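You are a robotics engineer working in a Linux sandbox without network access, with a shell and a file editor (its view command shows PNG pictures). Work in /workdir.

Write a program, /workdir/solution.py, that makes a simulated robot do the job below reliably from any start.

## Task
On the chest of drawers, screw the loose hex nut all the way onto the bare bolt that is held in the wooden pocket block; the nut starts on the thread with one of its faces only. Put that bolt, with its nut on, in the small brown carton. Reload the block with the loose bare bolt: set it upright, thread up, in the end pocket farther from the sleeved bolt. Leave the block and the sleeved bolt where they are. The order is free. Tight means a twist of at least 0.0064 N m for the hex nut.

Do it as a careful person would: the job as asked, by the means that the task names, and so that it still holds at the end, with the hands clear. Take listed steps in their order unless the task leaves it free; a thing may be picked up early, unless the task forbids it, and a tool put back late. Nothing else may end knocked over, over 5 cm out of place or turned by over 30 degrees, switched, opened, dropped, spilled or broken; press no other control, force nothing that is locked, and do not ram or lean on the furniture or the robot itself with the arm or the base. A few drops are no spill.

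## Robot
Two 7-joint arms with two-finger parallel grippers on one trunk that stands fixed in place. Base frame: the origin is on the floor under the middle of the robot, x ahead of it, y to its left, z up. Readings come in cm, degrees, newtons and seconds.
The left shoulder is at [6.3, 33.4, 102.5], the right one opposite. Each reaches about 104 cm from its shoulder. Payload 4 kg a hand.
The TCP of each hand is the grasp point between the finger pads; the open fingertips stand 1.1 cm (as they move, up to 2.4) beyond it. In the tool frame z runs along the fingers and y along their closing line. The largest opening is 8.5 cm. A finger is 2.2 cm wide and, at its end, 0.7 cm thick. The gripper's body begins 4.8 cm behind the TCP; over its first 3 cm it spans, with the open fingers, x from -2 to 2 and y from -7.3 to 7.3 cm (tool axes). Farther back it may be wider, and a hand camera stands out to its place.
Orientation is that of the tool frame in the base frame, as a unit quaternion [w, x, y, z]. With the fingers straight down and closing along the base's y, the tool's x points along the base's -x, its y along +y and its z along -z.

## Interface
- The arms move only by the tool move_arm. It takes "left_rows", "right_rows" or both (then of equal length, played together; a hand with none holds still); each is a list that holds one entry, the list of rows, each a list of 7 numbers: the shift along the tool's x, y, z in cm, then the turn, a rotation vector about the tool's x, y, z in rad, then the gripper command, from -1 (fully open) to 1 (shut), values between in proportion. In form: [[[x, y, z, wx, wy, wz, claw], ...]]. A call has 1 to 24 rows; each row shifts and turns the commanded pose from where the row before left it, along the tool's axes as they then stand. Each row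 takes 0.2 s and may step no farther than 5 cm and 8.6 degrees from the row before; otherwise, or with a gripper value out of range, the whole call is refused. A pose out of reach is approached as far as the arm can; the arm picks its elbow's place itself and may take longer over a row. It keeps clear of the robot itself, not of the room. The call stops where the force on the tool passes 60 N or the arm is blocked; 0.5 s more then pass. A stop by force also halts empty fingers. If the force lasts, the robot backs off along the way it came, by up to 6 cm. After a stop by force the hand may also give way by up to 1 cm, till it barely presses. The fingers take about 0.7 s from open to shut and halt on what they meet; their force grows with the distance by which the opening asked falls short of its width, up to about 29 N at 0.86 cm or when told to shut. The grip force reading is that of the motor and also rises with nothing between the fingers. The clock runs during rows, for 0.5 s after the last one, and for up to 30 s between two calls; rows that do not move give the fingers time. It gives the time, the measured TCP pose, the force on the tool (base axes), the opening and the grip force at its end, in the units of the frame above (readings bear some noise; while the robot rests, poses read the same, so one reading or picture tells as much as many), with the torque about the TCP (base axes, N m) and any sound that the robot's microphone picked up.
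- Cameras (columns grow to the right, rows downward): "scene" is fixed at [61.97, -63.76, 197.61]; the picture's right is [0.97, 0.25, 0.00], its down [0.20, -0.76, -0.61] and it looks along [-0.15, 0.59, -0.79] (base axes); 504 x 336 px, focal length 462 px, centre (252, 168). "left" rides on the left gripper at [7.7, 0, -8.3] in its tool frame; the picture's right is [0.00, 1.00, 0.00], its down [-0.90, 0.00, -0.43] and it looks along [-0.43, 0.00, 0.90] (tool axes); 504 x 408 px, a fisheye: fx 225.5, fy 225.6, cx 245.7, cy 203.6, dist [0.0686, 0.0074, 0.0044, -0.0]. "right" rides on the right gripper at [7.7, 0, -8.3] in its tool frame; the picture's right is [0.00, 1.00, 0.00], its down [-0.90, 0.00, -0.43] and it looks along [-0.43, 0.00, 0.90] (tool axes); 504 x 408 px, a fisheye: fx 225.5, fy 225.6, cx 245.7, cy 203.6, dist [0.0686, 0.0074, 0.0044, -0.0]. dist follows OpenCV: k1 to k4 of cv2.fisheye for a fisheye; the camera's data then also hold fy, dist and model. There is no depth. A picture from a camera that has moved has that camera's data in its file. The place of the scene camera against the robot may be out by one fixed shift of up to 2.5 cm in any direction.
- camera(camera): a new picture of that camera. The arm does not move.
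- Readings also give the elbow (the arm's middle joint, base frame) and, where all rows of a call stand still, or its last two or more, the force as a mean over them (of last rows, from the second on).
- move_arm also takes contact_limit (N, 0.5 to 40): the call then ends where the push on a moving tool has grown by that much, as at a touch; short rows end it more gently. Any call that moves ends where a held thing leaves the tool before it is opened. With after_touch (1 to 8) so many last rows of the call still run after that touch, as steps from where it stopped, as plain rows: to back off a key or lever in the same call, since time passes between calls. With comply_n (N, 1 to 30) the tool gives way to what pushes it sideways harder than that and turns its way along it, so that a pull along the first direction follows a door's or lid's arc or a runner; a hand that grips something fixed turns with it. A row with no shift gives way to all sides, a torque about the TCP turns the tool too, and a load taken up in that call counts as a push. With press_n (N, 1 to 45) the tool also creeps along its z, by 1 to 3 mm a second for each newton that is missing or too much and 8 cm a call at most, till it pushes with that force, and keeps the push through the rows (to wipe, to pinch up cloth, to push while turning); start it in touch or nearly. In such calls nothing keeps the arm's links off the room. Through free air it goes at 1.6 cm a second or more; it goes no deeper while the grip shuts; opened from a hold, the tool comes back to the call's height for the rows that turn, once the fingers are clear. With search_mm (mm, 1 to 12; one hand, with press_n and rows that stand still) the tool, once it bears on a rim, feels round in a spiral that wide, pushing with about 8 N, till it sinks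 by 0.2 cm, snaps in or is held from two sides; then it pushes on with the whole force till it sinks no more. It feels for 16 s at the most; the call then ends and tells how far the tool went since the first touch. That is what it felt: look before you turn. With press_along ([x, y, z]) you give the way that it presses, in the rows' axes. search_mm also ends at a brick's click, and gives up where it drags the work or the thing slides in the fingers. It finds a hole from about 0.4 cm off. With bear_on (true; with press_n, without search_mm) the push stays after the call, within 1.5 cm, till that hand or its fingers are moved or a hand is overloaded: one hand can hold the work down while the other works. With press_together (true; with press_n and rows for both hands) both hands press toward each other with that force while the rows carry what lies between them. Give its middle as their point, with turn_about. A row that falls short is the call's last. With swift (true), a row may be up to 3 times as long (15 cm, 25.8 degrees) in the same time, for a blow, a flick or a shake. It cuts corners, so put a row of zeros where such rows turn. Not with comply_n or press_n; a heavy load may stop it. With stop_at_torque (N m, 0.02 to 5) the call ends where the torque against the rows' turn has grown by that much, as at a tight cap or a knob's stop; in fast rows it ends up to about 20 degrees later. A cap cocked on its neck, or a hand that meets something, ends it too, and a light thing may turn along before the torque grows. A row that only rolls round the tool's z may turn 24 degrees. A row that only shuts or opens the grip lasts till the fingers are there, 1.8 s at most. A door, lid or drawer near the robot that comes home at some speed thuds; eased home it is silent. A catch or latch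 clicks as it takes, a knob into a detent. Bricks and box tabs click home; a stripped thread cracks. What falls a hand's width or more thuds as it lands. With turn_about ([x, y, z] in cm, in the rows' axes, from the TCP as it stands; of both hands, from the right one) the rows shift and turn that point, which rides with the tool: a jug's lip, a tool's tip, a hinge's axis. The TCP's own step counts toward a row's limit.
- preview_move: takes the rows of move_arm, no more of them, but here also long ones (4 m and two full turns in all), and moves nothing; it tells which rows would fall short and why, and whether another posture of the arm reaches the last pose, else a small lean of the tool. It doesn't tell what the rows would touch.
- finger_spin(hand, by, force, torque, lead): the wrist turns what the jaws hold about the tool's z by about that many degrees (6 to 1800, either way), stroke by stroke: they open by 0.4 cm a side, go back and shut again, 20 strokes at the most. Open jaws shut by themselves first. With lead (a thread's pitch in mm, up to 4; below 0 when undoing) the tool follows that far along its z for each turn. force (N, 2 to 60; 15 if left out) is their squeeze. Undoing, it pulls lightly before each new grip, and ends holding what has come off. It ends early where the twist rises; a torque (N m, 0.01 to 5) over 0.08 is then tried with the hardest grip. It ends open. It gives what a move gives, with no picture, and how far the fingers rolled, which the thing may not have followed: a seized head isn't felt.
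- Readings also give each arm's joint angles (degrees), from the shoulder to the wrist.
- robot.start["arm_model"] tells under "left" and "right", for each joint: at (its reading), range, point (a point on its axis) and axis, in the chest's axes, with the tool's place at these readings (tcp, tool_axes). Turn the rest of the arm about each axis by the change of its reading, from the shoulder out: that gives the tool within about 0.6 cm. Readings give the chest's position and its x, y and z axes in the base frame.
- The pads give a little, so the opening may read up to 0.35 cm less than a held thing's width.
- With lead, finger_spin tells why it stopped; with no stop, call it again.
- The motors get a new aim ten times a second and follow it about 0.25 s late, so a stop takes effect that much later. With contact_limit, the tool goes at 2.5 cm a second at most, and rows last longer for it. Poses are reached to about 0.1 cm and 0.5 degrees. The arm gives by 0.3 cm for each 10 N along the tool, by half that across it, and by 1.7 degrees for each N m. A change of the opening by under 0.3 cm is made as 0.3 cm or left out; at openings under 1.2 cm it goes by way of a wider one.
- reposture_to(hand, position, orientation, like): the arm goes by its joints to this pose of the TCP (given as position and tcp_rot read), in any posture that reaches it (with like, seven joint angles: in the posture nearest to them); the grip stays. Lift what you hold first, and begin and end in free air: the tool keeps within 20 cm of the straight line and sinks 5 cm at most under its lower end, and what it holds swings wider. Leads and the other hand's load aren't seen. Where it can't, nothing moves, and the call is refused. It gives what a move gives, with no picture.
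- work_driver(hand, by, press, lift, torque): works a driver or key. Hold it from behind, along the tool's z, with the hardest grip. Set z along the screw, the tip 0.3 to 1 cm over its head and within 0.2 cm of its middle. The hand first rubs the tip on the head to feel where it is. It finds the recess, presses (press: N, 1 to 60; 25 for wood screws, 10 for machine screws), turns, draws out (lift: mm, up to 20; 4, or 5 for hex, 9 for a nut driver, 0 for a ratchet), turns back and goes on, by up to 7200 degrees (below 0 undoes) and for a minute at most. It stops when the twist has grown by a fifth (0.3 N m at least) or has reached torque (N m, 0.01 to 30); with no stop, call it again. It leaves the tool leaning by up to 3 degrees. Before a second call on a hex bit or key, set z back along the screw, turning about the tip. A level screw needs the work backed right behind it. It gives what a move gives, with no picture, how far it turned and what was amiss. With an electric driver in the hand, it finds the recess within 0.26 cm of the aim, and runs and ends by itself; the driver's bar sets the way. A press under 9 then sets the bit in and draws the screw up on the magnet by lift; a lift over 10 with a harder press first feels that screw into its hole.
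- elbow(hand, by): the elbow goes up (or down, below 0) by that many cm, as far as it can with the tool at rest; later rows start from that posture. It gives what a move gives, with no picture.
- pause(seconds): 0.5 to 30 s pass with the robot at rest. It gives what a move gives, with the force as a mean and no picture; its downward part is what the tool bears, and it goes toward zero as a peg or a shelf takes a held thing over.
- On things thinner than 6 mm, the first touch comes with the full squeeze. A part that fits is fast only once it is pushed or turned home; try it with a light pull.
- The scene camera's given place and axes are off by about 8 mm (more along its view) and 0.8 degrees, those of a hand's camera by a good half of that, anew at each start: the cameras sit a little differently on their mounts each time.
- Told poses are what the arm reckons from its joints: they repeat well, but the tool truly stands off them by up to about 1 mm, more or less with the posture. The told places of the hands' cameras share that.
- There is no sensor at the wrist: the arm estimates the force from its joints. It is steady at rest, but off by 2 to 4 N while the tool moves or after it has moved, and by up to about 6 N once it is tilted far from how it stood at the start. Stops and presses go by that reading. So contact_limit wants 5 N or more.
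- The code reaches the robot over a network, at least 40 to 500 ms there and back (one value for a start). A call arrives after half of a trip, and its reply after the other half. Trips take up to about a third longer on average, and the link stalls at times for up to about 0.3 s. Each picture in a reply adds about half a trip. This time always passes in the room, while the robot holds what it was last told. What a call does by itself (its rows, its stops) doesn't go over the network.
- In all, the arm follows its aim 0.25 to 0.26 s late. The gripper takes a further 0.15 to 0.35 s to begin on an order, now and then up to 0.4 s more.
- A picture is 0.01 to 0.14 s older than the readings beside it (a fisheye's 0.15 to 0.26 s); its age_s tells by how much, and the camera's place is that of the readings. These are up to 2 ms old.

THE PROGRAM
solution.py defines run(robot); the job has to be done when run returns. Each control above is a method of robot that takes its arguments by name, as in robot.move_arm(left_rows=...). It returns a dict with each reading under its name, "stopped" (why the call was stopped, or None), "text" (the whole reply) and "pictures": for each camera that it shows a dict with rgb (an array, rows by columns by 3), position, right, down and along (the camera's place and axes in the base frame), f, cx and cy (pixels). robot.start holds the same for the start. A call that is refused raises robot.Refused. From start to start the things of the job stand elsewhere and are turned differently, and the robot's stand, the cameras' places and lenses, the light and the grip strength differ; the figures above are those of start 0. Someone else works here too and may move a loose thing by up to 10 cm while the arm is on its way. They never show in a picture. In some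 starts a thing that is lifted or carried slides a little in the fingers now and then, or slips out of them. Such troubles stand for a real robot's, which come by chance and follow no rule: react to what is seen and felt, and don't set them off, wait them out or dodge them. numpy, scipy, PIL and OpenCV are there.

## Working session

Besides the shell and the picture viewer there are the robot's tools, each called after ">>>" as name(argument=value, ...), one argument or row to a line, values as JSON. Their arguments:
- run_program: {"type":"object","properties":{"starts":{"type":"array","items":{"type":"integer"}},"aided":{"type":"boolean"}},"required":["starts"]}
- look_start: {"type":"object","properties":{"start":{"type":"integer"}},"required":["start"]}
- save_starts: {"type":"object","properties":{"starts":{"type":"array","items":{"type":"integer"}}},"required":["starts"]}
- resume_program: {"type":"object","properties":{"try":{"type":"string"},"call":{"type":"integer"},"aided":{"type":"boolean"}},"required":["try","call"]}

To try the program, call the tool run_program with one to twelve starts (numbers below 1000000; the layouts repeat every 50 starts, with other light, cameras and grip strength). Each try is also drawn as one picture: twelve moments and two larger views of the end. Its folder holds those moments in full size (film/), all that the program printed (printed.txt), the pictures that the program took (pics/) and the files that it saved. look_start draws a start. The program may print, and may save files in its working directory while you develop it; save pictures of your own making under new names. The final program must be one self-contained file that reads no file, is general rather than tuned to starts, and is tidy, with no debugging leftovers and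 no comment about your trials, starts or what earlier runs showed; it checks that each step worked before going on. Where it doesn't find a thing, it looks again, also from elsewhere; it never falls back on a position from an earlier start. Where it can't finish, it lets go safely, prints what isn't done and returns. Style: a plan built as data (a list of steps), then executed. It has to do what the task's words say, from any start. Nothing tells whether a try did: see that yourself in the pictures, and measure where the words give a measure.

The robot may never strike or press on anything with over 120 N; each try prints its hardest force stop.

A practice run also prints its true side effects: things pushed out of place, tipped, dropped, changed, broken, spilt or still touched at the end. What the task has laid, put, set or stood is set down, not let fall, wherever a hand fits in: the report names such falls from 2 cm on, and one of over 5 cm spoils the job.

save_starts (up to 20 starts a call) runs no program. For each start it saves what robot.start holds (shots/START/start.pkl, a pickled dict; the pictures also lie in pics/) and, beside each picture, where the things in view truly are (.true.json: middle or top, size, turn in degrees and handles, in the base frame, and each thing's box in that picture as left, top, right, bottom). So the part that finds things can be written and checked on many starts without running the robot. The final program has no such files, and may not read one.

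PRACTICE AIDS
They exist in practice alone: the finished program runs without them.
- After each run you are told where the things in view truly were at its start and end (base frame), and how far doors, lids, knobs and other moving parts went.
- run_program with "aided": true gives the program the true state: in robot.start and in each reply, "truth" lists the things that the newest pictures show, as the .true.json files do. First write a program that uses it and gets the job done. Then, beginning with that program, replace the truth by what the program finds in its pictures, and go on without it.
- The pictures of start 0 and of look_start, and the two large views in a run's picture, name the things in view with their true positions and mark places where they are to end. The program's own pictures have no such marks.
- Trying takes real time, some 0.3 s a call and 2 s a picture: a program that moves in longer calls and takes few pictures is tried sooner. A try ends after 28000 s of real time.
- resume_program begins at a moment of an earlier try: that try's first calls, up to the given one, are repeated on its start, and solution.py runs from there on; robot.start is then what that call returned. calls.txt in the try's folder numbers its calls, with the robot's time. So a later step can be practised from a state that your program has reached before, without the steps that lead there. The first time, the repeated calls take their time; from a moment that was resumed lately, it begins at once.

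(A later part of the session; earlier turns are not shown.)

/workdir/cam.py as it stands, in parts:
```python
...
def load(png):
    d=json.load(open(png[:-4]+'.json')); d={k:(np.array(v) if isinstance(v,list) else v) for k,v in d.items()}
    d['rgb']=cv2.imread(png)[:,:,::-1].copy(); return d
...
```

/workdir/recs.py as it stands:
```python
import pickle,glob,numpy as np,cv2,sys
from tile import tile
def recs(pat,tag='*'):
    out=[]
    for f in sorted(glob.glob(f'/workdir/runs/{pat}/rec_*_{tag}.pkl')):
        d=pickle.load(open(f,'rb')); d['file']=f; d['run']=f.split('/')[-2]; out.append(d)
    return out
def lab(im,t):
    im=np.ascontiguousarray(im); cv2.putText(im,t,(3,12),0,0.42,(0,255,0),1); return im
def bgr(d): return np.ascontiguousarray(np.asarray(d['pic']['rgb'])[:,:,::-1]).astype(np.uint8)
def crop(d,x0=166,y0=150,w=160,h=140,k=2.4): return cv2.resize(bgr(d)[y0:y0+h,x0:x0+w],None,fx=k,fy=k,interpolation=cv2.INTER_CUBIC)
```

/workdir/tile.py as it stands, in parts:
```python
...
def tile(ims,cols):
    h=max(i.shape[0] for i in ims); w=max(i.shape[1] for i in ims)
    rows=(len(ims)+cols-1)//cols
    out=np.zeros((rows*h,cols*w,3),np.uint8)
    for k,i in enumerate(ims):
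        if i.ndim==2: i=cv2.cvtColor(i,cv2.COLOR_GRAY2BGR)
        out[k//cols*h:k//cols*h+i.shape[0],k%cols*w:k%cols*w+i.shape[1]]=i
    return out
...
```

>>> run_program(
  starts=[364,367,370,373,375,379,381,382],
  aided=true,
)

```text
start 364: the program ran to its end; ended at 193 s after 89 calls; force stops 0; side effects: none; picture: runs/025_start364/film.png
truly, at the start (base frame, cm): cone bolt middle [68.2, -7.4, 99.4], turned 135.0 degrees; small carton middle [68.1, 20.2, 97.5], turned -8.0 degrees; cone bolt middle [62.5, -16.5, 95.5], turned -45.0 degrees; first pocket of the block top [68.2, -7.4, 96.2], turned 135.0 degrees; flat washer middle [57.6, 3.2, 102.1], turned -165.0 degrees; expansion sleeve middle [57.6, 3.2, 99.5], turned -165.0 degrees; pocket block middle [59.4, 1.4, 96.2], turned 135.0 degrees; hex nut middle [70.0, 5.0, 95.3], turned 45.0 degrees
truly, at the end (base frame, cm): cone bolt middle [68.3, -7.4, 99.4], turned 126.0 degrees; small carton middle [68.1, 20.2, 97.5], turned -8.0 degrees; cone bolt middle [62.5, -16.5, 95.5], turned -45.0 degrees; first pocket of the block top [68.2, -7.4, 96.2], turned 135.0 degrees; flat washer middle [57.6, 3.2, 102.0], turned -165.0 degrees; expansion sleeve middle [57.6, 3.2, 99.5], turned -165.0 degrees; pocket block middle [59.4, 1.4, 96.2], turned 135.0 degrees
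truly, parts that move: top chest drawer slides from 0 (shut) to 343 (open) mm: 0 at the start, 0 to 0 on the way, 0 at the end; desk fan speed dial turns from 0 (shut) to 120 (open) degrees: 0 at the start, 0 to 0 on the way, 0 at the end; desk fan vanes turns from 0 (shut) to 180 (open) degrees: 0 at the start, 0 to 0 on the way, 0 at the end; second chest drawer slides from 0 (shut) to 343 (open) mm: 0 at the start, 0 to 0 on the way, 0 at the end
MODE flip
Could not start the nut on the bare bolt: the nut is not in the right hand.
The job is done.

start 367: the program ran to its end; ended at 372 s after 184 calls; force stops 0; side effects: none; picture: runs/025_start367/film.png
truly, at the start (base frame, cm): cone bolt middle [57.6, -10.9, 99.4], turned 135.0 degrees; small carton middle [55.6, 18.1, 97.5], turned -56.0 degrees; cone bolt middle [51.9, -20.1, 95.5], turned -45.0 degrees; first pocket of the block top [57.6, -10.9, 96.2], turned 135.0 degrees; flat washer middle [47.0, -0.3, 102.1], turned -165.0 degrees; expansion sleeve middle [47.0, -0.3, 99.5], turned -165.0 degrees; sleeved and washered bolt middle [47.0, -0.3, 99.4], turned -165.0 degrees; pocket block middle [48.8, -2.1, 96.2], turned 135.0 degrees; hex nut middle [59.4, 1.4, 95.3], turned 45.0 degrees; desk fan plug middle [76.9, 13.3, 109.0], turned -45.0 degrees
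truly, at the end (base frame, cm): cone bolt middle [57.7, -10.9, 99.4], turned 124.0 degrees; small carton middle [55.6, 18.1, 97.5], turned -56.0 degrees; cone bolt middle [51.9, -20.1, 95.5], turned -45.0 degrees; first pocket of the block top [57.6, -10.9, 96.2], turned 135.0 degrees; flat washer middle [47.0, -0.3, 102.0], turned -165.0 degrees; expansion sleeve middle [47.0, -0.3, 99.5], turned -165.0 degrees; hex nut middle [57.7, -10.9, 102.8], turned -46.0 degrees; pocket block middle [48.8, -2.1, 96.2], turned 135.0 degrees; desk fan plug middle [76.9, 13.3, 109.0], turned -45.0 degrees
truly, parts that move: desk fan vanes turns from 0 (shut) to 180 (open) degrees: 0 at the start, 0 to 0 on the way, 0 at the end; desk fan speed dial turns from 0 (shut) to 120 (open) degrees: 0 at the start, 0 to 0 on the way, 0 at the end; top chest drawer slides from 0 (shut) to 343 (open) mm: 0 at the start, 0 to 0 on the way, 0 at the end; second chest drawer slides from 0 (shut) to 343 (open) mm: 0 at the start, 0 to 0 on the way, 0 at the end
MODE nutdrop -6 9 14
Could not start the nut on the bare bolt: the nut is not in the right hand.
Could not pick up the nut: the right hand has no room there.
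Could not start the nut on the bare bolt: the nut does not catch with that face, and has been turned over.
The job is done.

start 370: the program ran to its end; ended at 190 s after 100 calls; force stops 0; side effects: none; picture: runs/025_start370/film.png
truly, at the start (base frame, cm): cone bolt middle [68.2, -14.5, 99.4], turned 135.0 degrees; small carton middle [64.0, 16.9, 97.5], turned 45.0 degrees; cone bolt middle [62.5, -23.6, 95.5], turned -45.0 degrees; first pocket of the block top [68.2, -14.5, 96.2], turned 135.0 degrees; flat washer middle [57.6, -3.9, 102.1], turned -165.0 degrees; expansion sleeve middle [57.6, -3.9, 99.5], turned -165.0 degrees; pocket block middle [59.4, -5.7, 96.2], turned 135.0 degrees; hex nut middle [70.0, -2.1, 95.3], turned 45.0 degrees
truly, at the end (base frame, cm): cone bolt middle [68.3, -14.5, 99.4], turned 132.0 degrees; small carton middle [64.0, 16.9, 97.5], turned 45.0 degrees; cone bolt middle [62.5, -23.6, 95.5], turned -45.0 degrees; first pocket of the block top [68.2, -14.5, 96.2], turned 135.0 degrees; flat washer middle [57.6, -3.9, 102.0], turned -165.0 degrees; expansion sleeve middle [57.6, -3.9, 99.5], turned -165.0 degrees; hex nut middle [68.3, -14.5, 102.8], turned 128.0 degrees; pocket block middle [59.4, -5.7, 96.2], turned 135.0 degrees
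truly, parts that move: top chest drawer slides from 0 (shut) to 343 (open) mm: 0 at the start, 0 to 0 on the way, 0 at the end; desk fan speed dial turns from 0 (shut) to 120 (open) degrees: 0 at the start, 0 to 0 on the way, 0 at the end; desk fan vanes turns from 0 (shut) to 180 (open) degrees: 0 at the start, 0 to 0 on the way, 0 at the end; second chest drawer slides from 0 (shut) to 343 (open) mm: 0 at the start, 0 to 0 on the way, 0 at the end
MODE nutlay -6 5.5 0
Could not pick up the nut: the right hand has no room there.
The job is done.

start 373: the program ran to its end; ended at 382 s after 182 calls; force stops 0; side effects: none; picture: runs/025_start373/film.png
truly, at the start (base frame, cm): cone bolt middle [68.2, -14.5, 99.4], turned 135.0 degrees; small carton middle [54.0, 20.2, 97.5], turned -135.0 degrees; cone bolt middle [62.5, -23.6, 95.5], turned -45.0 degrees; first pocket of the block top [68.2, -14.5, 96.2], turned 135.0 degrees; flat washer middle [57.6, -3.9, 102.1], turned -165.0 degrees; expansion sleeve middle [57.6, -3.9, 99.5], turned -165.0 degrees; pocket block middle [59.4, -5.6, 96.2], turned 135.0 degrees
truly, at the end (base frame, cm): cone bolt middle [53.5, 19.9, 96.0], turned 135.0 degrees; small carton middle [54.0, 20.2, 97.5], turned -135.0 degrees; cone bolt middle [62.5, -23.6, 95.5], turned -45.0 degrees; first pocket of the block top [68.2, -14.5, 96.2], turned 135.0 degrees; hex nut middle [55.6, 22.0, 96.1], turned 138.0 degrees; flat washer middle [57.7, -3.9, 102.0], turned -165.0 degrees; expansion sleeve middle [57.7, -3.9, 99.5], turned -165.0 degrees; sleeved and washered bolt middle [57.7, -3.9, 99.4], turned -165.0 degrees; pocket block middle [59.4, -5.7, 96.2], turned 135.0 degrees
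truly, parts that move: top chest drawer slides from 0 (shut) to 343 (open) mm: 0 at the start, 0 to 0 on the way, 0 at the end; desk fan speed dial turns from 0 (shut) to 120 (open) degrees: 0 at the start, 0 to 0 on the way, 0 at the end; desk fan vanes turns from 0 (shut) to 180 (open) degrees: 0 at the start, 0 to 0 on the way, 0 at the end; second chest drawer slides from 0 (shut) to 343 (open) mm: 0 at the start, 0 to 0 on the way, 0 at the end
MODE boltdrop 0 10 12
Could not lay the bolt in the carton: the bolt does not show in the carton.
The job is done.

start 375: the program ran to its end; ended at 439 s after 184 calls; force stops 0; side effects: none; picture: runs/025_start375/film.png
truly, at the start (base frame, cm): cone bolt middle [64.7, -18.0, 99.4], turned 135.0 degrees; small carton middle [68.4, 13.5, 97.5], turned 111.0 degrees; cone bolt middle [59.0, -27.2, 95.5], turned -45.0 degrees; first pocket of the block top [64.7, -18.0, 96.2], turned 135.0 degrees; flat washer middle [54.1, -7.4, 102.1], turned -165.0 degrees; expansion sleeve middle [54.1, -7.4, 99.5], turned -165.0 degrees; pocket block middle [55.9, -9.2, 96.2], turned 135.0 degrees; hex nut middle [66.5, -5.6, 95.3], turned 45.0 degrees
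truly, at the end (base frame, cm): cone bolt middle [67.9, 13.3, 96.0], turned -74.0 degrees; small carton middle [68.4, 13.5, 97.5], turned 111.0 degrees; cone bolt middle [59.0, -27.2, 95.5], turned -45.0 degrees; first pocket of the block top [64.7, -18.1, 96.2], turned 135.0 degrees; flat washer middle [54.1, -7.4, 102.0], turned -165.0 degrees; expansion sleeve middle [54.1, -7.4, 99.5], turned -165.0 degrees; sleeved and washered bolt middle [54.1, -7.4, 99.4], turned -165.0 degrees; pocket block middle [55.9, -9.2, 96.2], turned 135.0 degrees; hex nut middle [70.8, 14.3, 96.1], turned -70.0 degrees
truly, parts that move: top chest drawer slides from 0 (shut) to 343 (open) mm: 0 at the start, 0 to 0 on the way, 0 at the end; desk fan speed dial turns from 0 (shut) to 120 (open) degrees: 0 at the start, 0 to 0 on the way, 0 at the end; desk fan vanes turns from 0 (shut) to 180 (open) degrees: 0 at the start, 0 to 0 on the way, 0 at the end; second chest drawer slides from 0 (shut) to 343 (open) mm: 0 at the start, 0 to 0 on the way, 0 at the end
MODE boltdrop 8 9 12
Could not lay the bolt in the carton: the bolt does not show in the carton.
The job is done.

start 379: the program ran to its end; ended at 518 s after 221 calls; force stops 0; side effects: none; picture: runs/025_start379/film.png
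truly, at the start (base frame, cm): cone bolt middle [68.2, -7.4, 99.4], turned 135.0 degrees; small carton middle [61.8, 27.2, 97.5], turned 47.0 degrees; cone bolt middle [62.5, -16.5, 95.5], turned -45.0 degrees; first pocket of the block top [68.2, -7.4, 96.2], turned 135.0 degrees; flat washer middle [57.6, 3.2, 102.1], turned -165.0 degrees; expansion sleeve middle [57.6, 3.2, 99.5], turned -165.0 degrees; pocket block middle [59.4, 1.4, 96.2], turned 135.0 degrees; hex nut middle [70.0, 5.0, 95.3], turned 45.0 degrees
truly, at the end (base frame, cm): cone bolt middle [62.0, 27.4, 96.0], turned -42.0 degrees; small carton middle [61.8, 27.2, 97.5], turned 47.0 degrees; cone bolt middle [57.8, -8.7, 95.5], turned -49.0 degrees; first pocket of the block top [68.2, -7.4, 96.2], turned 135.0 degrees; hex nut middle [59.6, 25.0, 96.1], turned -44.0 degrees; flat washer middle [57.6, 3.2, 102.0], turned -165.0 degrees; expansion sleeve middle [57.6, 3.2, 99.5], turned -165.0 degrees; sleeved and washered bolt middle [57.6, 3.2, 99.4], turned -165.0 degrees; pocket block middle [59.4, 1.4, 96.2], turned 135.0 degrees
truly, parts that move: top chest drawer slides from 0 (shut) to 343 (open) mm: 0 at the start, 0 to 0 on the way, 0 at the end; desk fan speed dial turns from 0 (shut) to 120 (open) degrees: 0 at the start, 0 to 0 on the way, 0 at the end; desk fan vanes turns from 0 (shut) to 180 (open) degrees: 0 at the start, 0 to 0 on the way, 0 at the end; second chest drawer slides from 0 (shut) to 343 (open) mm: 0 at the start, 0 to 0 on the way, 0 at the end
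MODE loosedrop -12 -8.5 12
Could not stand the loose bolt in the end pocket: the loose bolt is not in the right hand.
Could not pick up the loose bolt: the right hand has no room there.
Could not pick up the loose bolt: the right hand has no room there.
Could not pick up the loose bolt: the right hand has no room there.
Could not pick up the loose bolt: the right hand has no room there.
Could not pick up the loose bolt: the right hand has no room there.
Not done: pick up the loose bolt; stand the loose bolt in the end pocket; check that it stands upright

start 381: the program ran to its end; ended at 388 s after 205 calls; force stops 0; side effects: none; picture: runs/025_start381/film.png
truly, at the start (base frame, cm): cone bolt middle [68.2, -7.4, 99.4], turned 135.0 degrees; small carton middle [57.8, 21.6, 97.5], turned -93.0 degrees; cone bolt middle [62.5, -16.5, 95.5], turned -45.0 degrees; first pocket of the block top [68.2, -7.4, 96.2], turned 135.0 degrees; flat washer middle [57.6, 3.2, 102.1], turned -165.0 degrees; expansion sleeve middle [57.6, 3.2, 99.5], turned -165.0 degrees; pocket block middle [59.4, 1.4, 96.2], turned 135.0 degrees; hex nut middle [70.0, 5.0, 95.3], turned 45.0 degrees
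truly, at the end (base frame, cm): cone bolt middle [58.2, 22.0, 96.0], turned -92.0 degrees; small carton middle [57.8, 21.6, 97.5], turned -93.0 degrees; cone bolt middle [57.6, -8.9, 95.5], turned -48.0 degrees; first pocket of the block top [68.3, -7.3, 96.2], turned 135.0 degrees; hex nut middle [54.8, 22.2, 96.1], turned -93.0 degrees; flat washer middle [57.6, 3.3, 102.0], turned -165.0 degrees; expansion sleeve middle [57.6, 3.3, 99.5], turned -165.0 degrees; sleeved and washered bolt middle [57.6, 3.3, 99.4], turned -165.0 degrees; pocket block middle [59.4, 1.5, 96.2], turned 135.0 degrees
truly, parts that move: top chest drawer slides from 0 (shut) to 343 (open) mm: 0 at the start, 0 to 0 on the way, 0 at the end; desk fan speed dial turns from 0 (shut) to 120 (open) degrees: 0 at the start, 0 to 0 on the way, 0 at the end; desk fan vanes turns from 0 (shut) to 180 (open) degrees: 0 at the start, 0 to 0 on the way, 0 at the end; second chest drawer slides from 0 (shut) to 343 (open) mm: 0 at the start, 0 to 0 on the way, 0 at the end
MODE looselay -8 -8.5 60
Could not pick up the loose bolt: the right hand has no room there.
Could not pick up the loose bolt: the right hand has no room there.
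Could not pick up the loose bolt: the right hand has no room there.
Could not pick up the loose bolt: the right hand has no room there.
Could not pick up the loose bolt: the right hand has no room there.
Not done: pick up the loose bolt; stand the loose bolt in the end pocket; check that it stands upright

start 382: the program ran to its end; ended at 451 s after 223 calls; force stops 0; side effects: none; picture: runs/025_start382/film.png
truly, at the start (base frame, cm): cone bolt middle [68.2, -14.5, 99.4], turned 135.0 degrees; small carton middle [66.2, 18.1, 97.5], turned -151.0 degrees; cone bolt middle [62.5, -23.6, 95.5], turned -45.0 degrees; first pocket of the block top [68.2, -14.5, 96.2], turned 135.0 degrees; flat washer middle [57.6, -3.9, 102.1], turned -165.0 degrees; expansion sleeve middle [57.6, -3.9, 99.5], turned -165.0 degrees; pocket block middle [59.4, -5.7, 96.2], turned 135.0 degrees; hex nut middle [70.0, -2.1, 95.3], turned 45.0 degrees
truly, at the end (base frame, cm): cone bolt middle [66.7, 17.9, 96.0], turned -58.0 degrees; small carton middle [66.2, 18.1, 97.5], turned -151.0 degrees; cone bolt middle [68.2, -14.4, 99.4], turned 90.0 degrees; first pocket of the block top [68.2, -14.4, 96.2], turned 135.0 degrees; hex nut middle [63.7, 16.3, 96.1], turned -61.0 degrees; flat washer middle [57.6, -3.8, 102.0], turned -165.0 degrees; expansion sleeve middle [57.6, -3.8, 99.5], turned -165.0 degrees; sleeved and washered bolt middle [57.6, -3.8, 99.4], turned -165.0 degrees; pocket block middle [59.4, -5.5, 96.2], turned 135.0 degrees
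truly, parts that move: top chest drawer slides from 0 (shut) to 343 (open) mm: 0 at the start, 0 to 0 on the way, 0 at the end; desk fan speed dial turns from 0 (shut) to 120 (open) degrees: 0 at the start, 0 to 0 on the way, 0 at the end; desk fan vanes turns from 0 (shut) to 180 (open) degrees: 0 at the start, 0 to 0 on the way, 0 at the end; second chest drawer slides from 0 (shut) to 343 (open) mm: 0 at the start, 0 to 0 on the way, 0 at the end
MODE looselay -21 -9 -70
Could not stand the loose bolt in the end pocket: the bolt's foot does not go into the pocket.
The job is done.
```

```bash
cd /workdir && for s in 364 367; do echo "=========== $s"; sed -n '/INJECT/,$p' runs/025_start$s/log.txt | cut -c1-170 | grep -v "lying ()" | head -75; done
```

```text
=========== 364
  INJECT flip
    feel True at=[61.45 -3.76 97.52] goal=[61.44 -3.77 97.14] F=[-0.3  1.5  3.2] gap=1.36
    feel True at=[61.73 -3.17 97.4 ] goal=[61.69 -3.23 96.54] F=[1.  0.3 3.4] gap=2.55
    feel False at=[61.59 -3.46 97.45] goal=[61.57 -3.5  97.44] F=[0.9 1.5 2.7] gap=1.36
  INJECTED
Could not start the nut on the bare bolt: the nut is not in the right hand.
== pick up the nut t=104.7 real=118 calls=40
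  look 7 pick_nut-pick tcp=[ 32.99 -32.04 118.  ] gap=2.55
   * hex nut -> [61.7, -3.3, 97.7] 66.0 180
  look 8 pick_nut-pick tcp=[ 55.47   0.02 109.13] gap=2.55
    lying ([ 61.72  -3.35  98.09 -10.86])
  look 9 pick_nut-pick tcp=[ 54.65  -7.21 109.08] gap=2.55
    lying ([61.7  -3.27 98.09 -0.2 ])
    choose (P[61.55 -3.53 97.44] h60 t30 r0)
  look 10 pick_nut-pick tcp=[ 60.37  -5.45 103.17] gap=2.55
    lying ([61.71 -3.34 98.09  1.06])
    feel True at=[61.56 -3.63 97.42] goal=[61.56 -3.6  96.54] F=[-0.2  1.8  3.6] gap=2.55
== start the nut on the bare bolt t=131.0 real=150 calls=51
   * hex nut -> [67.5, -9.8, 103.5] 71.0 180
  look 11 start_nut-aim_nut tcp=[ 67.35 -10.31 105.85] gap=1.39
    fit_disc ([ 67.58  -9.74 103.5 ] 0.94)
    fit_disc ([ 68.27  -7.49 102.32] 0.79)
    feel True at=[ 68.3   -7.41 102.95] goal=[ 68.27  -7.49 102.44] F=[2.  1.2 1.4] gap=1.39
   * B -> [67.9, -7.2, 99.5] 131.0 7
   * hex nut -> [67.5, -6.7, 103.0] -49.0 172
  look 12 start_nut-nut_has_caught tcp=[ 66.85  -6.01 105.26] gap=1.39
    fit_disc ([ 67.38  -8.34 102.23] 0.42)
    nut_has_caught True
== screw the nut home t=157.3 real=193 calls=65
== clear the hands t=183.1 real=230 calls=74
The job is done.
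end t= 193.1
=========== 367
  INJECT nutdrop -6 9 14
  INJECTED
Could not start the nut on the bare bolt: the nut is not in the right hand.
== pick up the nut t=63.4 real=70 calls=26
  look 7 pick_nut-pick tcp=[ 33.   -31.95 117.95] gap=2.6
  look 8 pick_nut-pick tcp=[ 45.12  -4.09 109.02] gap=2.6
    lying ([59.52 -4.03 95.72  2.64])
  look 9 pick_nut-pick tcp=[ 52.44  -7.96 109.07] gap=2.6
    lying ([59.61 -4.   95.72  9.28])
    choose (P[59.31 -4.05 95.07] h9 t0 r0)
    feel True at=[59.33 -4.08 95.09] goal=[59.31 -4.05 94.17] F=[ 1.  -1.1  0.3] gap=2.6
    choose (P[ 47.18 -12.18  95.07] h-138 t0 r0)
    feel True at=[ 47.24 -12.15  95.26] goal=[ 47.18 -12.18  94.77] F=[-1.2 -0.3  0.7] gap=1.37
Could not pick up the nut: the right hand has no room there.
== pick up the nut t=116.7 real=132 calls=48
  look 10 pick_nut-pick tcp=[ 32.97 -32.01 118.01] gap=2.6
  look 11 pick_nut-pick tcp=[ 45.35  -4.15 109.03] gap=2.6
  look 12 pick_nut-pick tcp=[ 42.51 -21.64 109.01] gap=2.6
    lying ([ 47.07 -12.45  95.72 -20.14])
  look 13 pick_nut-pick tcp=[ 39.92 -16.1  109.07] gap=2.6
    lying ([ 47.01 -12.44  95.72 -12.29])
    choose (P[ 46.81 -12.67  95.07] h48 t30 r0)
  look 14 pick_nut-pick tcp=[ 45.31 -14.36 100.92] gap=2.6
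    lying ([ 46.99 -12.42  95.72 -13.43])
    feel True at=[ 46.79 -12.65  95.06] goal=[ 46.79 -12.64  94.17] F=[-1.3 -2.5  1.8] gap=2.6
== start the nut on the bare bolt t=144.4 real=163 calls=59
   * hex nut -> [56.8, -13.3, 103.5] -167.0 180
  look 15 start_nut-aim_nut tcp=[ 56.65 -13.88 105.95] gap=1.37
    fit_disc ([ 56.78 -13.33 103.6 ] 0.89)
    fit_disc ([ 57.61 -11.09 102.36] 0.83)
    feel True at=[ 57.68 -11.09 103.09] goal=[ 57.61 -11.09 102.48] F=[-1.3 -1.3  2.2] gap=1.37
   * hex nut -> [56.8, -10.3, 103.4] 73.0 171
  look 16 start_nut-nut_has_caught tcp=[ 56.17  -9.65 105.73] gap=1.37
    fit_disc ([ 57.78 -11.06 102.69] 0.74)
    nut_has_caught False
   * hex nut -> [56.9, -13.3, 103.4] -166.0 179
  look 17 start_nut-aim_nut tcp=[ 56.7  -13.87 105.93] gap=1.37
    fit_disc ([ 56.94 -13.37 103.58] 0.89)
    fit_disc ([ 57.65 -11.09 102.36] 0.81)
    feel True at=[ 57.85 -11.08 103.25] goal=[ 57.77 -11.09 102.48] F=[0.2 0.7 0.3] gap=1.37
   * hex nut -> [57.1, -10.3, 103.3] 73.0 171
  look 18 start_nut-nut_has_caught tcp=[ 56.51  -9.63 105.81] gap=1.37
    fit_disc ([ 57.84 -11.03 102.78] 0.57)
    nut_has_caught False
   * hex nut -> [56.8, -13.4, 103.4] -167.0 180
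  look 19 start_nut-aim_nut tcp=[ 56.64 -13.94 105.9 ] gap=1.37
    fit_disc ([ 56.85 -13.43 103.55] 0.86)
    fit_disc ([ 57.68 -11.09 102.36] 0.83)
    feel True at=[ 57.56 -10.9  103.23] goal=[ 57.62 -10.98 102.48] F=[ 0.3 -1.5  0.5] gap=1.37
   * hex nut -> [57.0, -10.2, 103.4] 73.0 172
  look 20 start_nut-nut_has_caught tcp=[ 56.36  -9.55 105.88] gap=1.37
    fit_disc ([ 57.79 -10.98 102.84] 0.69)
    nut_has_caught False
   * hex nut -> [56.9, -13.3, 103.3] -167.0 179
  look 21 start_nut-aim_nut tcp=[ 56.72 -13.89 105.88] gap=1.37
    fit_disc ([ 56.92 -13.37 103.53] 0.92)
    fit_disc ([ 57.68 -11.07 102.36] 0.83)
    feel True at=[ 57.67 -11.11 103.24] goal=[ 57.62 -11.18 102.48] F=[-2.1 -2.3  1.1] gap=1.37
   * hex nut -> [56.9, -10.4, 103.4] 73.0 171
  look 22 start_nut-nut_has_caught tcp=[ 56.26  -9.75 105.88] gap=1.37
    fit_disc ([ 57.82 -11.04 102.85] 0.63)
    nut_has_caught False
    feel True at=[50.75 -7.42 97.64] goal=[50.75 -7.37 97.16] F=[-0.2 -1.1  1.1] gap=1.37
    feel True at=[50.94 -6.81 97.39] goal=[51.   -6.83 96.56] F=[-3.  -2.4  1.7] gap=2.6
    feel False at=[50.87 -7.11 97.51] goal=[50.88 -7.1  97.46] F=[-1.8 -2.9  0.9] gap=1.37
Could not start the nut on the bare bolt: the nut does not catch with that face, and has been turned over.
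== pick up the nut t=288.9 real=376 calls=121
   * hex nut -> [50.7, -7.3, 97.7] -55.0 0
  look 23 pick_nut-pick tcp=[ 32.99 -31.99 117.99] gap=2.6
  look 24 pick_nut-pick tcp=[ 45.31  -4.12 109.07] gap=2.6
    lying ([50.66 -7.33 98.11 -2.72])
  look 25 pick_nut-pick tcp=[ 43.77 -11.4  109.15] gap=2.6
    lying ([50.71 -7.36 98.11  3.39])
    choose (P[50.57 -7.63 97.46] h63 t30 r0)
  look 26 pick_nut-pick tcp=[ 49.56  -9.69 103.23] gap=2.6
```

```bash
cd /workdir && for s in 379 382; do echo "=========== $s"; sed -n '/INJECT/,$p' runs/025_start$s/log.txt | cut -c1-170 | grep -v "lying ()" | head -64; done
```

```text
=========== 379
  INJECT loosedrop -12 -8.5 12
  INJECTED
    choose (P[69.4  -8.5  99.48] h45 t42 r180)
Could not stand the loose bolt in the end pocket: the loose bolt is not in the right hand.
== pick up the loose bolt t=272.1 real=321 calls=93
   * L -> [62.8, -12.6, 95.5] -62.0 92
  look 19 pick_loose_bolt-pick tcp=[ 32.99 -31.99 117.99] gap=2.6
  look 20 pick_loose_bolt-pick tcp=[ 55.57   0.03 109.22] gap=2.6
    lying ([ 62.92 -12.5   95.58  25.62] [ 62.92 -12.49  95.58  25.62])
  look 21 pick_loose_bolt-pick tcp=[ 55.39 -15.31 109.04] gap=2.6
    lying ([ 63.   -12.36  95.58  27.5 ])
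    choose (P[ 62.74 -12.5   95.08] h28 t0 r0)
    feel True at=[ 62.78 -12.45  95.05] goal=[ 62.74 -12.5   94.18] F=[ 1.5 -0.8  0.8] gap=2.6
    choose (P[57.5  -8.9  95.08] h41 t0 r0)
    feel True at=[57.56 -8.86 95.09] goal=[57.5  -8.9  94.78] F=[ 1.6 -0.4  0.4] gap=0.76
Could not pick up the loose bolt: the right hand has no room there.
== pick up the loose bolt t=321.5 real=382 calls=111
   * L -> [57.5, -8.8, 95.5] -48.0 92
  look 22 pick_loose_bolt-pick tcp=[ 32.99 -31.97 117.98] gap=2.65
    lying ([57.68 -8.26 95.58 45.31])
  look 23 pick_loose_bolt-pick tcp=[ 50.55 -11.79 109.2 ] gap=2.65
    lying ([57.4  -8.7  95.58 43.44])
    choose (P[57.18 -8.9  95.08] h43 t0 r0)
    feel True at=[57.19 -8.95 95.04] goal=[57.18 -8.9  94.18] F=[ 1.3 -1.4  1.2] gap=2.65
    choose (P[57.5  -8.9  95.08] h41 t0 r0)
    feel True at=[57.48 -8.84 95.11] goal=[57.5  -8.9  94.78] F=[ 0.6 -0.3  2.3] gap=0.76
Could not pick up the loose bolt: the right hand has no room there.
== pick up the loose bolt t=368.0 real=436 calls=130
   * L -> [57.8, -8.6, 95.5] -49.0 92
  look 24 pick_loose_bolt-pick tcp=[ 33.02 -32.01 117.98] gap=2.65
    lying ([57.9  -8.25 95.58 42.19])
  look 25 pick_loose_bolt-pick tcp=[ 50.7  -11.67 109.14] gap=2.65
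    lying ([57.68 -8.51 95.58 43.44])
    choose (P[57.47 -8.72 95.08] h43 t0 r0)
    feel True at=[57.49 -8.75 95.04] goal=[57.47 -8.72 94.18] F=[2.4 0.3 0.2] gap=2.65
    choose (P[57.5  -8.9  95.08] h41 t0 r0)
    feel True at=[57.58 -8.92 95.11] goal=[57.5  -8.9  94.78] F=[ 1.4 -1.   1.2] gap=0.76
Could not pick up the loose bolt: the right hand has no room there.
== pick up the loose bolt t=414.4 real=494 calls=149
  look 26 pick_loose_bolt-pick tcp=[ 33.   -31.98 118.01] gap=2.65
  look 27 pick_loose_bolt-pick tcp=[ 55.51   0.   109.27] gap=2.65
  look 28 pick_loose_bolt-pick tcp=[ 53.41 -17.94 109.08] gap=2.65
    lying ([57.68 -8.57 95.58 44.06])
  look 29 pick_loose_bolt-pick tcp=[ 50.45 -12.07 109.09] gap=2.65
    lying ([57.67 -8.67 95.58 43.12])
    choose (P[57.45 -8.88 95.08] h43 t0 r0)
    feel True at=[57.48 -8.86 95.06] goal=[57.45 -8.88 94.18] F=[ 0.3 -0.6  0.5] gap=2.65
    choose (P[57.5  -8.9  95.08] h41 t0 r0)
    feel False at=[57.5  -8.85 95.13] goal=[57.5  -8.9  94.78] F=[ 1.2 -0.7  3.5] gap=0.76
Could not pick up the loose bolt: the right hand has no room there.
== pick up the loose bolt t=472.2 real=565 calls=172
  look 30 pick_loose_bolt-pick tcp=[ 33.04 -32.   118.02] gap=2.65
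    lying ([58.04 -8.02 95.58 42.19])
  look 31 pick_loose_bolt-pick tcp=[ 50.92 -11.61 109.02] gap=2.65
    lying ([57.63 -8.59 95.58 41.88])
    choose (P[57.41 -8.79 95.08] h42 t0 r0)
    feel True at=[57.41 -8.78 95.06] goal=[57.41 -8.79 94.18] F=[ 2.1 -0.3  0.5] gap=2.65
    choose (P[57.5  -8.9  95.08] h41 t0 r0)
    feel False at=[57.49 -8.87 95.14] goal=[57.5  -8.9  94.78] F=[0.6 0.2 5.1] gap=0.76
Could not pick up the loose bolt: the right hand has no room there.
Not done: pick up the loose bolt; stand the loose bolt in the end pocket; check that it stands upright
end t= 517.7
=========== 382
  INJECT looselay -21 -9 -70
  look 16 seek tcp=[ 66.62 -16.23 103.29] gap=2.57
  look 17 seek-look_at tcp=[ 55.38  -6.69 109.12] gap=2.57
    lying ([ 62.91 -23.73  95.52  47.19])
  look 18 seek-look_at tcp=[ 53.51 -23.78 108.94] gap=2.57
    lying ([ 62.78 -23.62  95.52  46.56] [ 62.79 -23.61  95.52  46.25])
    choose (P[ 62.57 -23.84  95.02] h47 t20 r0)
    feel True at=[ 62.65 -23.79  95.03] goal=[ 62.57 -23.84  94.12] F=[-1.4 -1.   1.5] gap=2.57
    feel True at=[ 67.76 -26.71  95.08] goal=[ 67.79 -26.73  94.72] F=[-1.4 -1.2  2. ] gap=0.78
  INJECTED
   * L -> [67.9, -26.7, 95.5] -111.0 92
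  look 19 pick_loose_bolt-pick tcp=[ 32.97 -31.96 117.98] gap=2.64
  look 20 pick_loose_bolt-pick tcp=[ 55.41  -6.68 109.07] gap=2.64
    lying ([ 68.15 -26.9   95.52 -19.06])
  look 21 pick_loose_bolt-pick tcp=[ 54.65 -22.9  109.05] gap=2.64
    lying ([ 68.35 -26.82  95.52 -18.12])
    choose (P[ 68.07 -26.73  95.02] h-18 t50 r0)
  look 22 pick_loose_bolt-pick tcp=[ 65.07 -25.79 100.57] gap=2.64
    lying ([ 67.98 -26.79  95.52 -18.12])
    feel True at=[ 67.69 -26.76  95.02] goal=[ 67.69 -26.7   94.12] F=[ 0.3 -1.4  2.9] gap=2.64
== stand the loose bolt in the end pocket t=236.6 real=304 calls=99
    choose (P[ 69.35 -15.66  99.42] h45 t42 r180)
    feel True at=[ 69.35 -15.62  97.36] goal=[ 69.35 -15.66  96.22] F=[-1.6 -1.1  1.5] gap=0.78
   * L -> [69.5, -15.4, 100.7] 90.0 9
  look 23 stand_bolt-foot_in_hand tcp=[ 67.91 -17.1  101.97] gap=0.78
    fit_foot [ 69.86 -15.17  97.42]
    fit_pocket ([ 68.01 -14.8   97.42] 0.48)
    foot_in_hand [0.78 0.01 5.44]
    feel True at=[ 68.17 -14.5   97.4 ] goal=[ 68.22 -14.53  95.91] F=[-0.9 -1.2  1.9] gap=0.78
    poke False
    feel False at=[ 68.51 -14.55  97.25] goal=[ 68.52 -14.53  97.27] F=[-0.9 -0.2  0.1] gap=0.78
    feel True at=[ 69.29 -14.53  97.38] goal=[ 69.25 -14.53  95.81] F=[ 0.  -2.9  1.5] gap=0.78
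    poke False
    lean_in False
    feel False at=[ 68.22 -14.21  97.23] goal=[ 68.22 -14.23  97.27] F=[-0.3 -0.4  0.5] gap=0.78
    feel True at=[ 68.25 -13.46  97.35] goal=[ 68.21 -13.5   95.8 ] F=[-0.1 -0.9  2.1] gap=0.78
    poke False
    lean_in False
    feel False at=[ 68.72 -14.3   97.29] goal=[ 68.73 -14.32  97.27] F=[-1.6 -1.4  2. ] gap=0.78
    feel True at=[ 69.49 -14.31  97.37] goal=[ 69.46 -14.32  95.83] F=[-1.9 -0.8  1.5] gap=0.78
    poke False
    lean_in False
    feel False at=[ 68.02 -14.45  97.28] goal=[ 68.   -14.45  97.27] F=[ 0.2 -0.4  0.2] gap=0.78
    feel True at=[ 68.01 -13.67  97.39] goal=[ 68.   -13.72  95.8 ] F=[-1.5 -1.9  1.8] gap=0.78
    poke False
    lean_in False
    feel True at=[ 67.64 -26.68  95.36] goal=[ 67.69 -26.7   94.78] F=[ 0.5 -1.3  2.5] gap=0.78
Could not stand the loose bolt in the end pocket: the bolt's foot does not go into the pocket.
== pick up the loose bolt t=355.7 real=503 calls=152
   * L -> [67.8, -26.7, 95.5] -106.0 92
  look 24 pick_loose_bolt-pick tcp=[ 32.93 -32.01 118.  ] gap=2.64
  look 25 pick_loose_bolt-pick tcp=[ 55.45  -6.61 109.09] gap=2.64
    lying ([ 68.22 -27.04  95.52 -15.94])
  look 26 pick_loose_bolt-pick tcp=[ 54.5  -22.98 109.09] gap=2.64
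    lying ([ 68.35 -26.94  95.52 -14.06])
    choose (P[ 68.06 -26.87  95.02] h-14 t50 r0)
  look 27 pick_loose_bolt-pick tcp=[ 65.06 -26.14 100.56] gap=2.64
    lying ([ 68.06 -26.85  95.52 -14.06])
    feel True at=[ 67.77 -26.78  95.02] goal=[ 67.76 -26.77  94.12] F=[-0.1 -1.7  2.3] gap=2.64
== stand the loose bolt in the end pocket t=380.0 real=535 calls=163
    choose (P[ 69.35 -15.66  99.42] h45 t42 r180)
    feel True at=[ 69.44 -15.63  97.4 ] goal=[ 69.35 -15.66  96.22] F=[-1.3 -1.   0.5] gap=0.78
   * L -> [69.6, -15.4, 100.7] 90.0 5
  look 28 stand_bolt-foot_in_hand tcp=[ 67.96 -17.1  102.  ] gap=0.78
```

```bash
cd /workdir && grep -A3 -B8 "nut_has_caught True" runs/025_start370/log.txt runs/025_start373/log.txt | cut -c1-150 | grep -v "fit_disc\|==" ; tail -32 runs/025_start382/log.txt | cut -c1-150 | head -22; python - <<'EOF'
from dev import *
ims=[]
for a in '025_start364:11 025_start364:12 025_start367:15 025_start367:16 025_start382:23 025_start382:28'.split():
    run,n=a.split(':'); r=pickle.load(open(glob.glob(f'runs/{run}/rec_{int(n):03d}_*.pkl')[0],'rb')); ims.append(lab(crop(r,150,130,190,170,2.6),a))
cv2.imwrite('v/a.png',tile(ims,3))
EOF
```

```text
runs/025_start370/log.txt-  look 15 start_nut-aim_nut tcp=[ 66.92 -17.27 105.72] gap=1.4
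runs/025_start370/log.txt-    feel True at=[ 68.2  -14.51 102.89] goal=[ 68.16 -14.46 102.32] F=[0.3 1.8 1. ] gap=1.4
runs/025_start370/log.txt-   * B -> [67.9, -14.1, 99.9] 133.0 10
runs/025_start370/log.txt-   * hex nut -> [67.5, -13.6, 103.2] 9.0 10
runs/025_start370/log.txt-  look 16 start_nut-nut_has_caught tcp=[ 66.86 -12.83 105.42] gap=1.4
runs/025_start370/log.txt:    nut_has_caught True
runs/025_start370/log.txt-The job is done.
--
runs/025_start373/log.txt-  look 7 start_nut-aim_nut tcp=[ 67.11 -17.15 105.89] gap=1.36
runs/025_start373/log.txt-    feel True at=[ 68.22 -14.55 102.93] goal=[ 68.2  -14.59 102.46] F=[-0.3 -1.1  2.4] gap=1.36
runs/025_start373/log.txt-   * B -> [67.8, -14.2, 99.7] 137.0 8
runs/025_start373/log.txt-   * hex nut -> [67.5, -13.8, 103.1] -53.0 9
runs/025_start373/log.txt-  look 8 start_nut-nut_has_caught tcp=[ 66.96 -13.02 105.28] gap=1.36
runs/025_start373/log.txt:    nut_has_caught True
runs/025_start373/log.txt-    feel True at=[ 68.26 -14.5  102.86] goal=[ 68.2  -14.59 102.05] F=[ 1.1 -1.1  3.5] gap=0.0
runs/025_start373/log.txt-    nut_descent 0.39
    lying ()
  look 25 pick_loose_bolt-pick tcp=[ 55.45  -6.61 109.09] gap=2.64
    lying ([ 68.22 -27.04  95.52 -15.94])
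  look 26 pick_loose_bolt-pick tcp=[ 54.5  -22.98 109.09] gap=2.64
    lying ([ 68.35 -26.94  95.52 -14.06])
    choose (P[ 68.06 -26.87  95.02] h-14 t50 r0)
  look 27 pick_loose_bolt-pick tcp=[ 65.06 -26.14 100.56] gap=2.64
    lying ([ 68.06 -26.85  95.52 -14.06])
    feel True at=[ 67.77 -26.78  95.02] goal=[ 67.76 -26.77  94.12] F=[-0.1 -1.7  2.3] gap=2.64
== stand the loose bolt in the end pocket t=380.0 real=535 calls=163
    choose (P[ 69.35 -15.66  99.42] h45 t42 r180)
    feel True at=[ 69.44 -15.63  97.4 ] goal=[ 69.35 -15.66  96.22] F=[-1.3 -1.   0.5] gap=0.78
   * L -> [69.6, -15.4, 100.7] 90.0 5
  look 28 stand_bolt-foot_in_hand tcp=[ 67.96 -17.1  102.  ] gap=0.78
    fit_foot [ 69.07 -16.01  97.42]
    fit_pocket ([ 67.93 -14.92  97.42] 0.49)
    foot_in_hand [1.57 0.06 4.77]
    feel True at=[ 68.23 -14.51  97.49] goal=[ 68.22 -14.53  95.97] F=[-1.7 -1.  -0.1] gap=0.78
    poke False
    feel False at=[ 68.56 -14.54  97.63] goal=[ 68.52 -14.53  97.27] F=[-1.7 -1.3  5.2] gap=0.78
    lean_in False
    feel False at=[ 68.16 -14.15  97.37] goal=[ 68.22 -14.23  97.27] F=[-2.1  0.   4.4] gap=0.78
```

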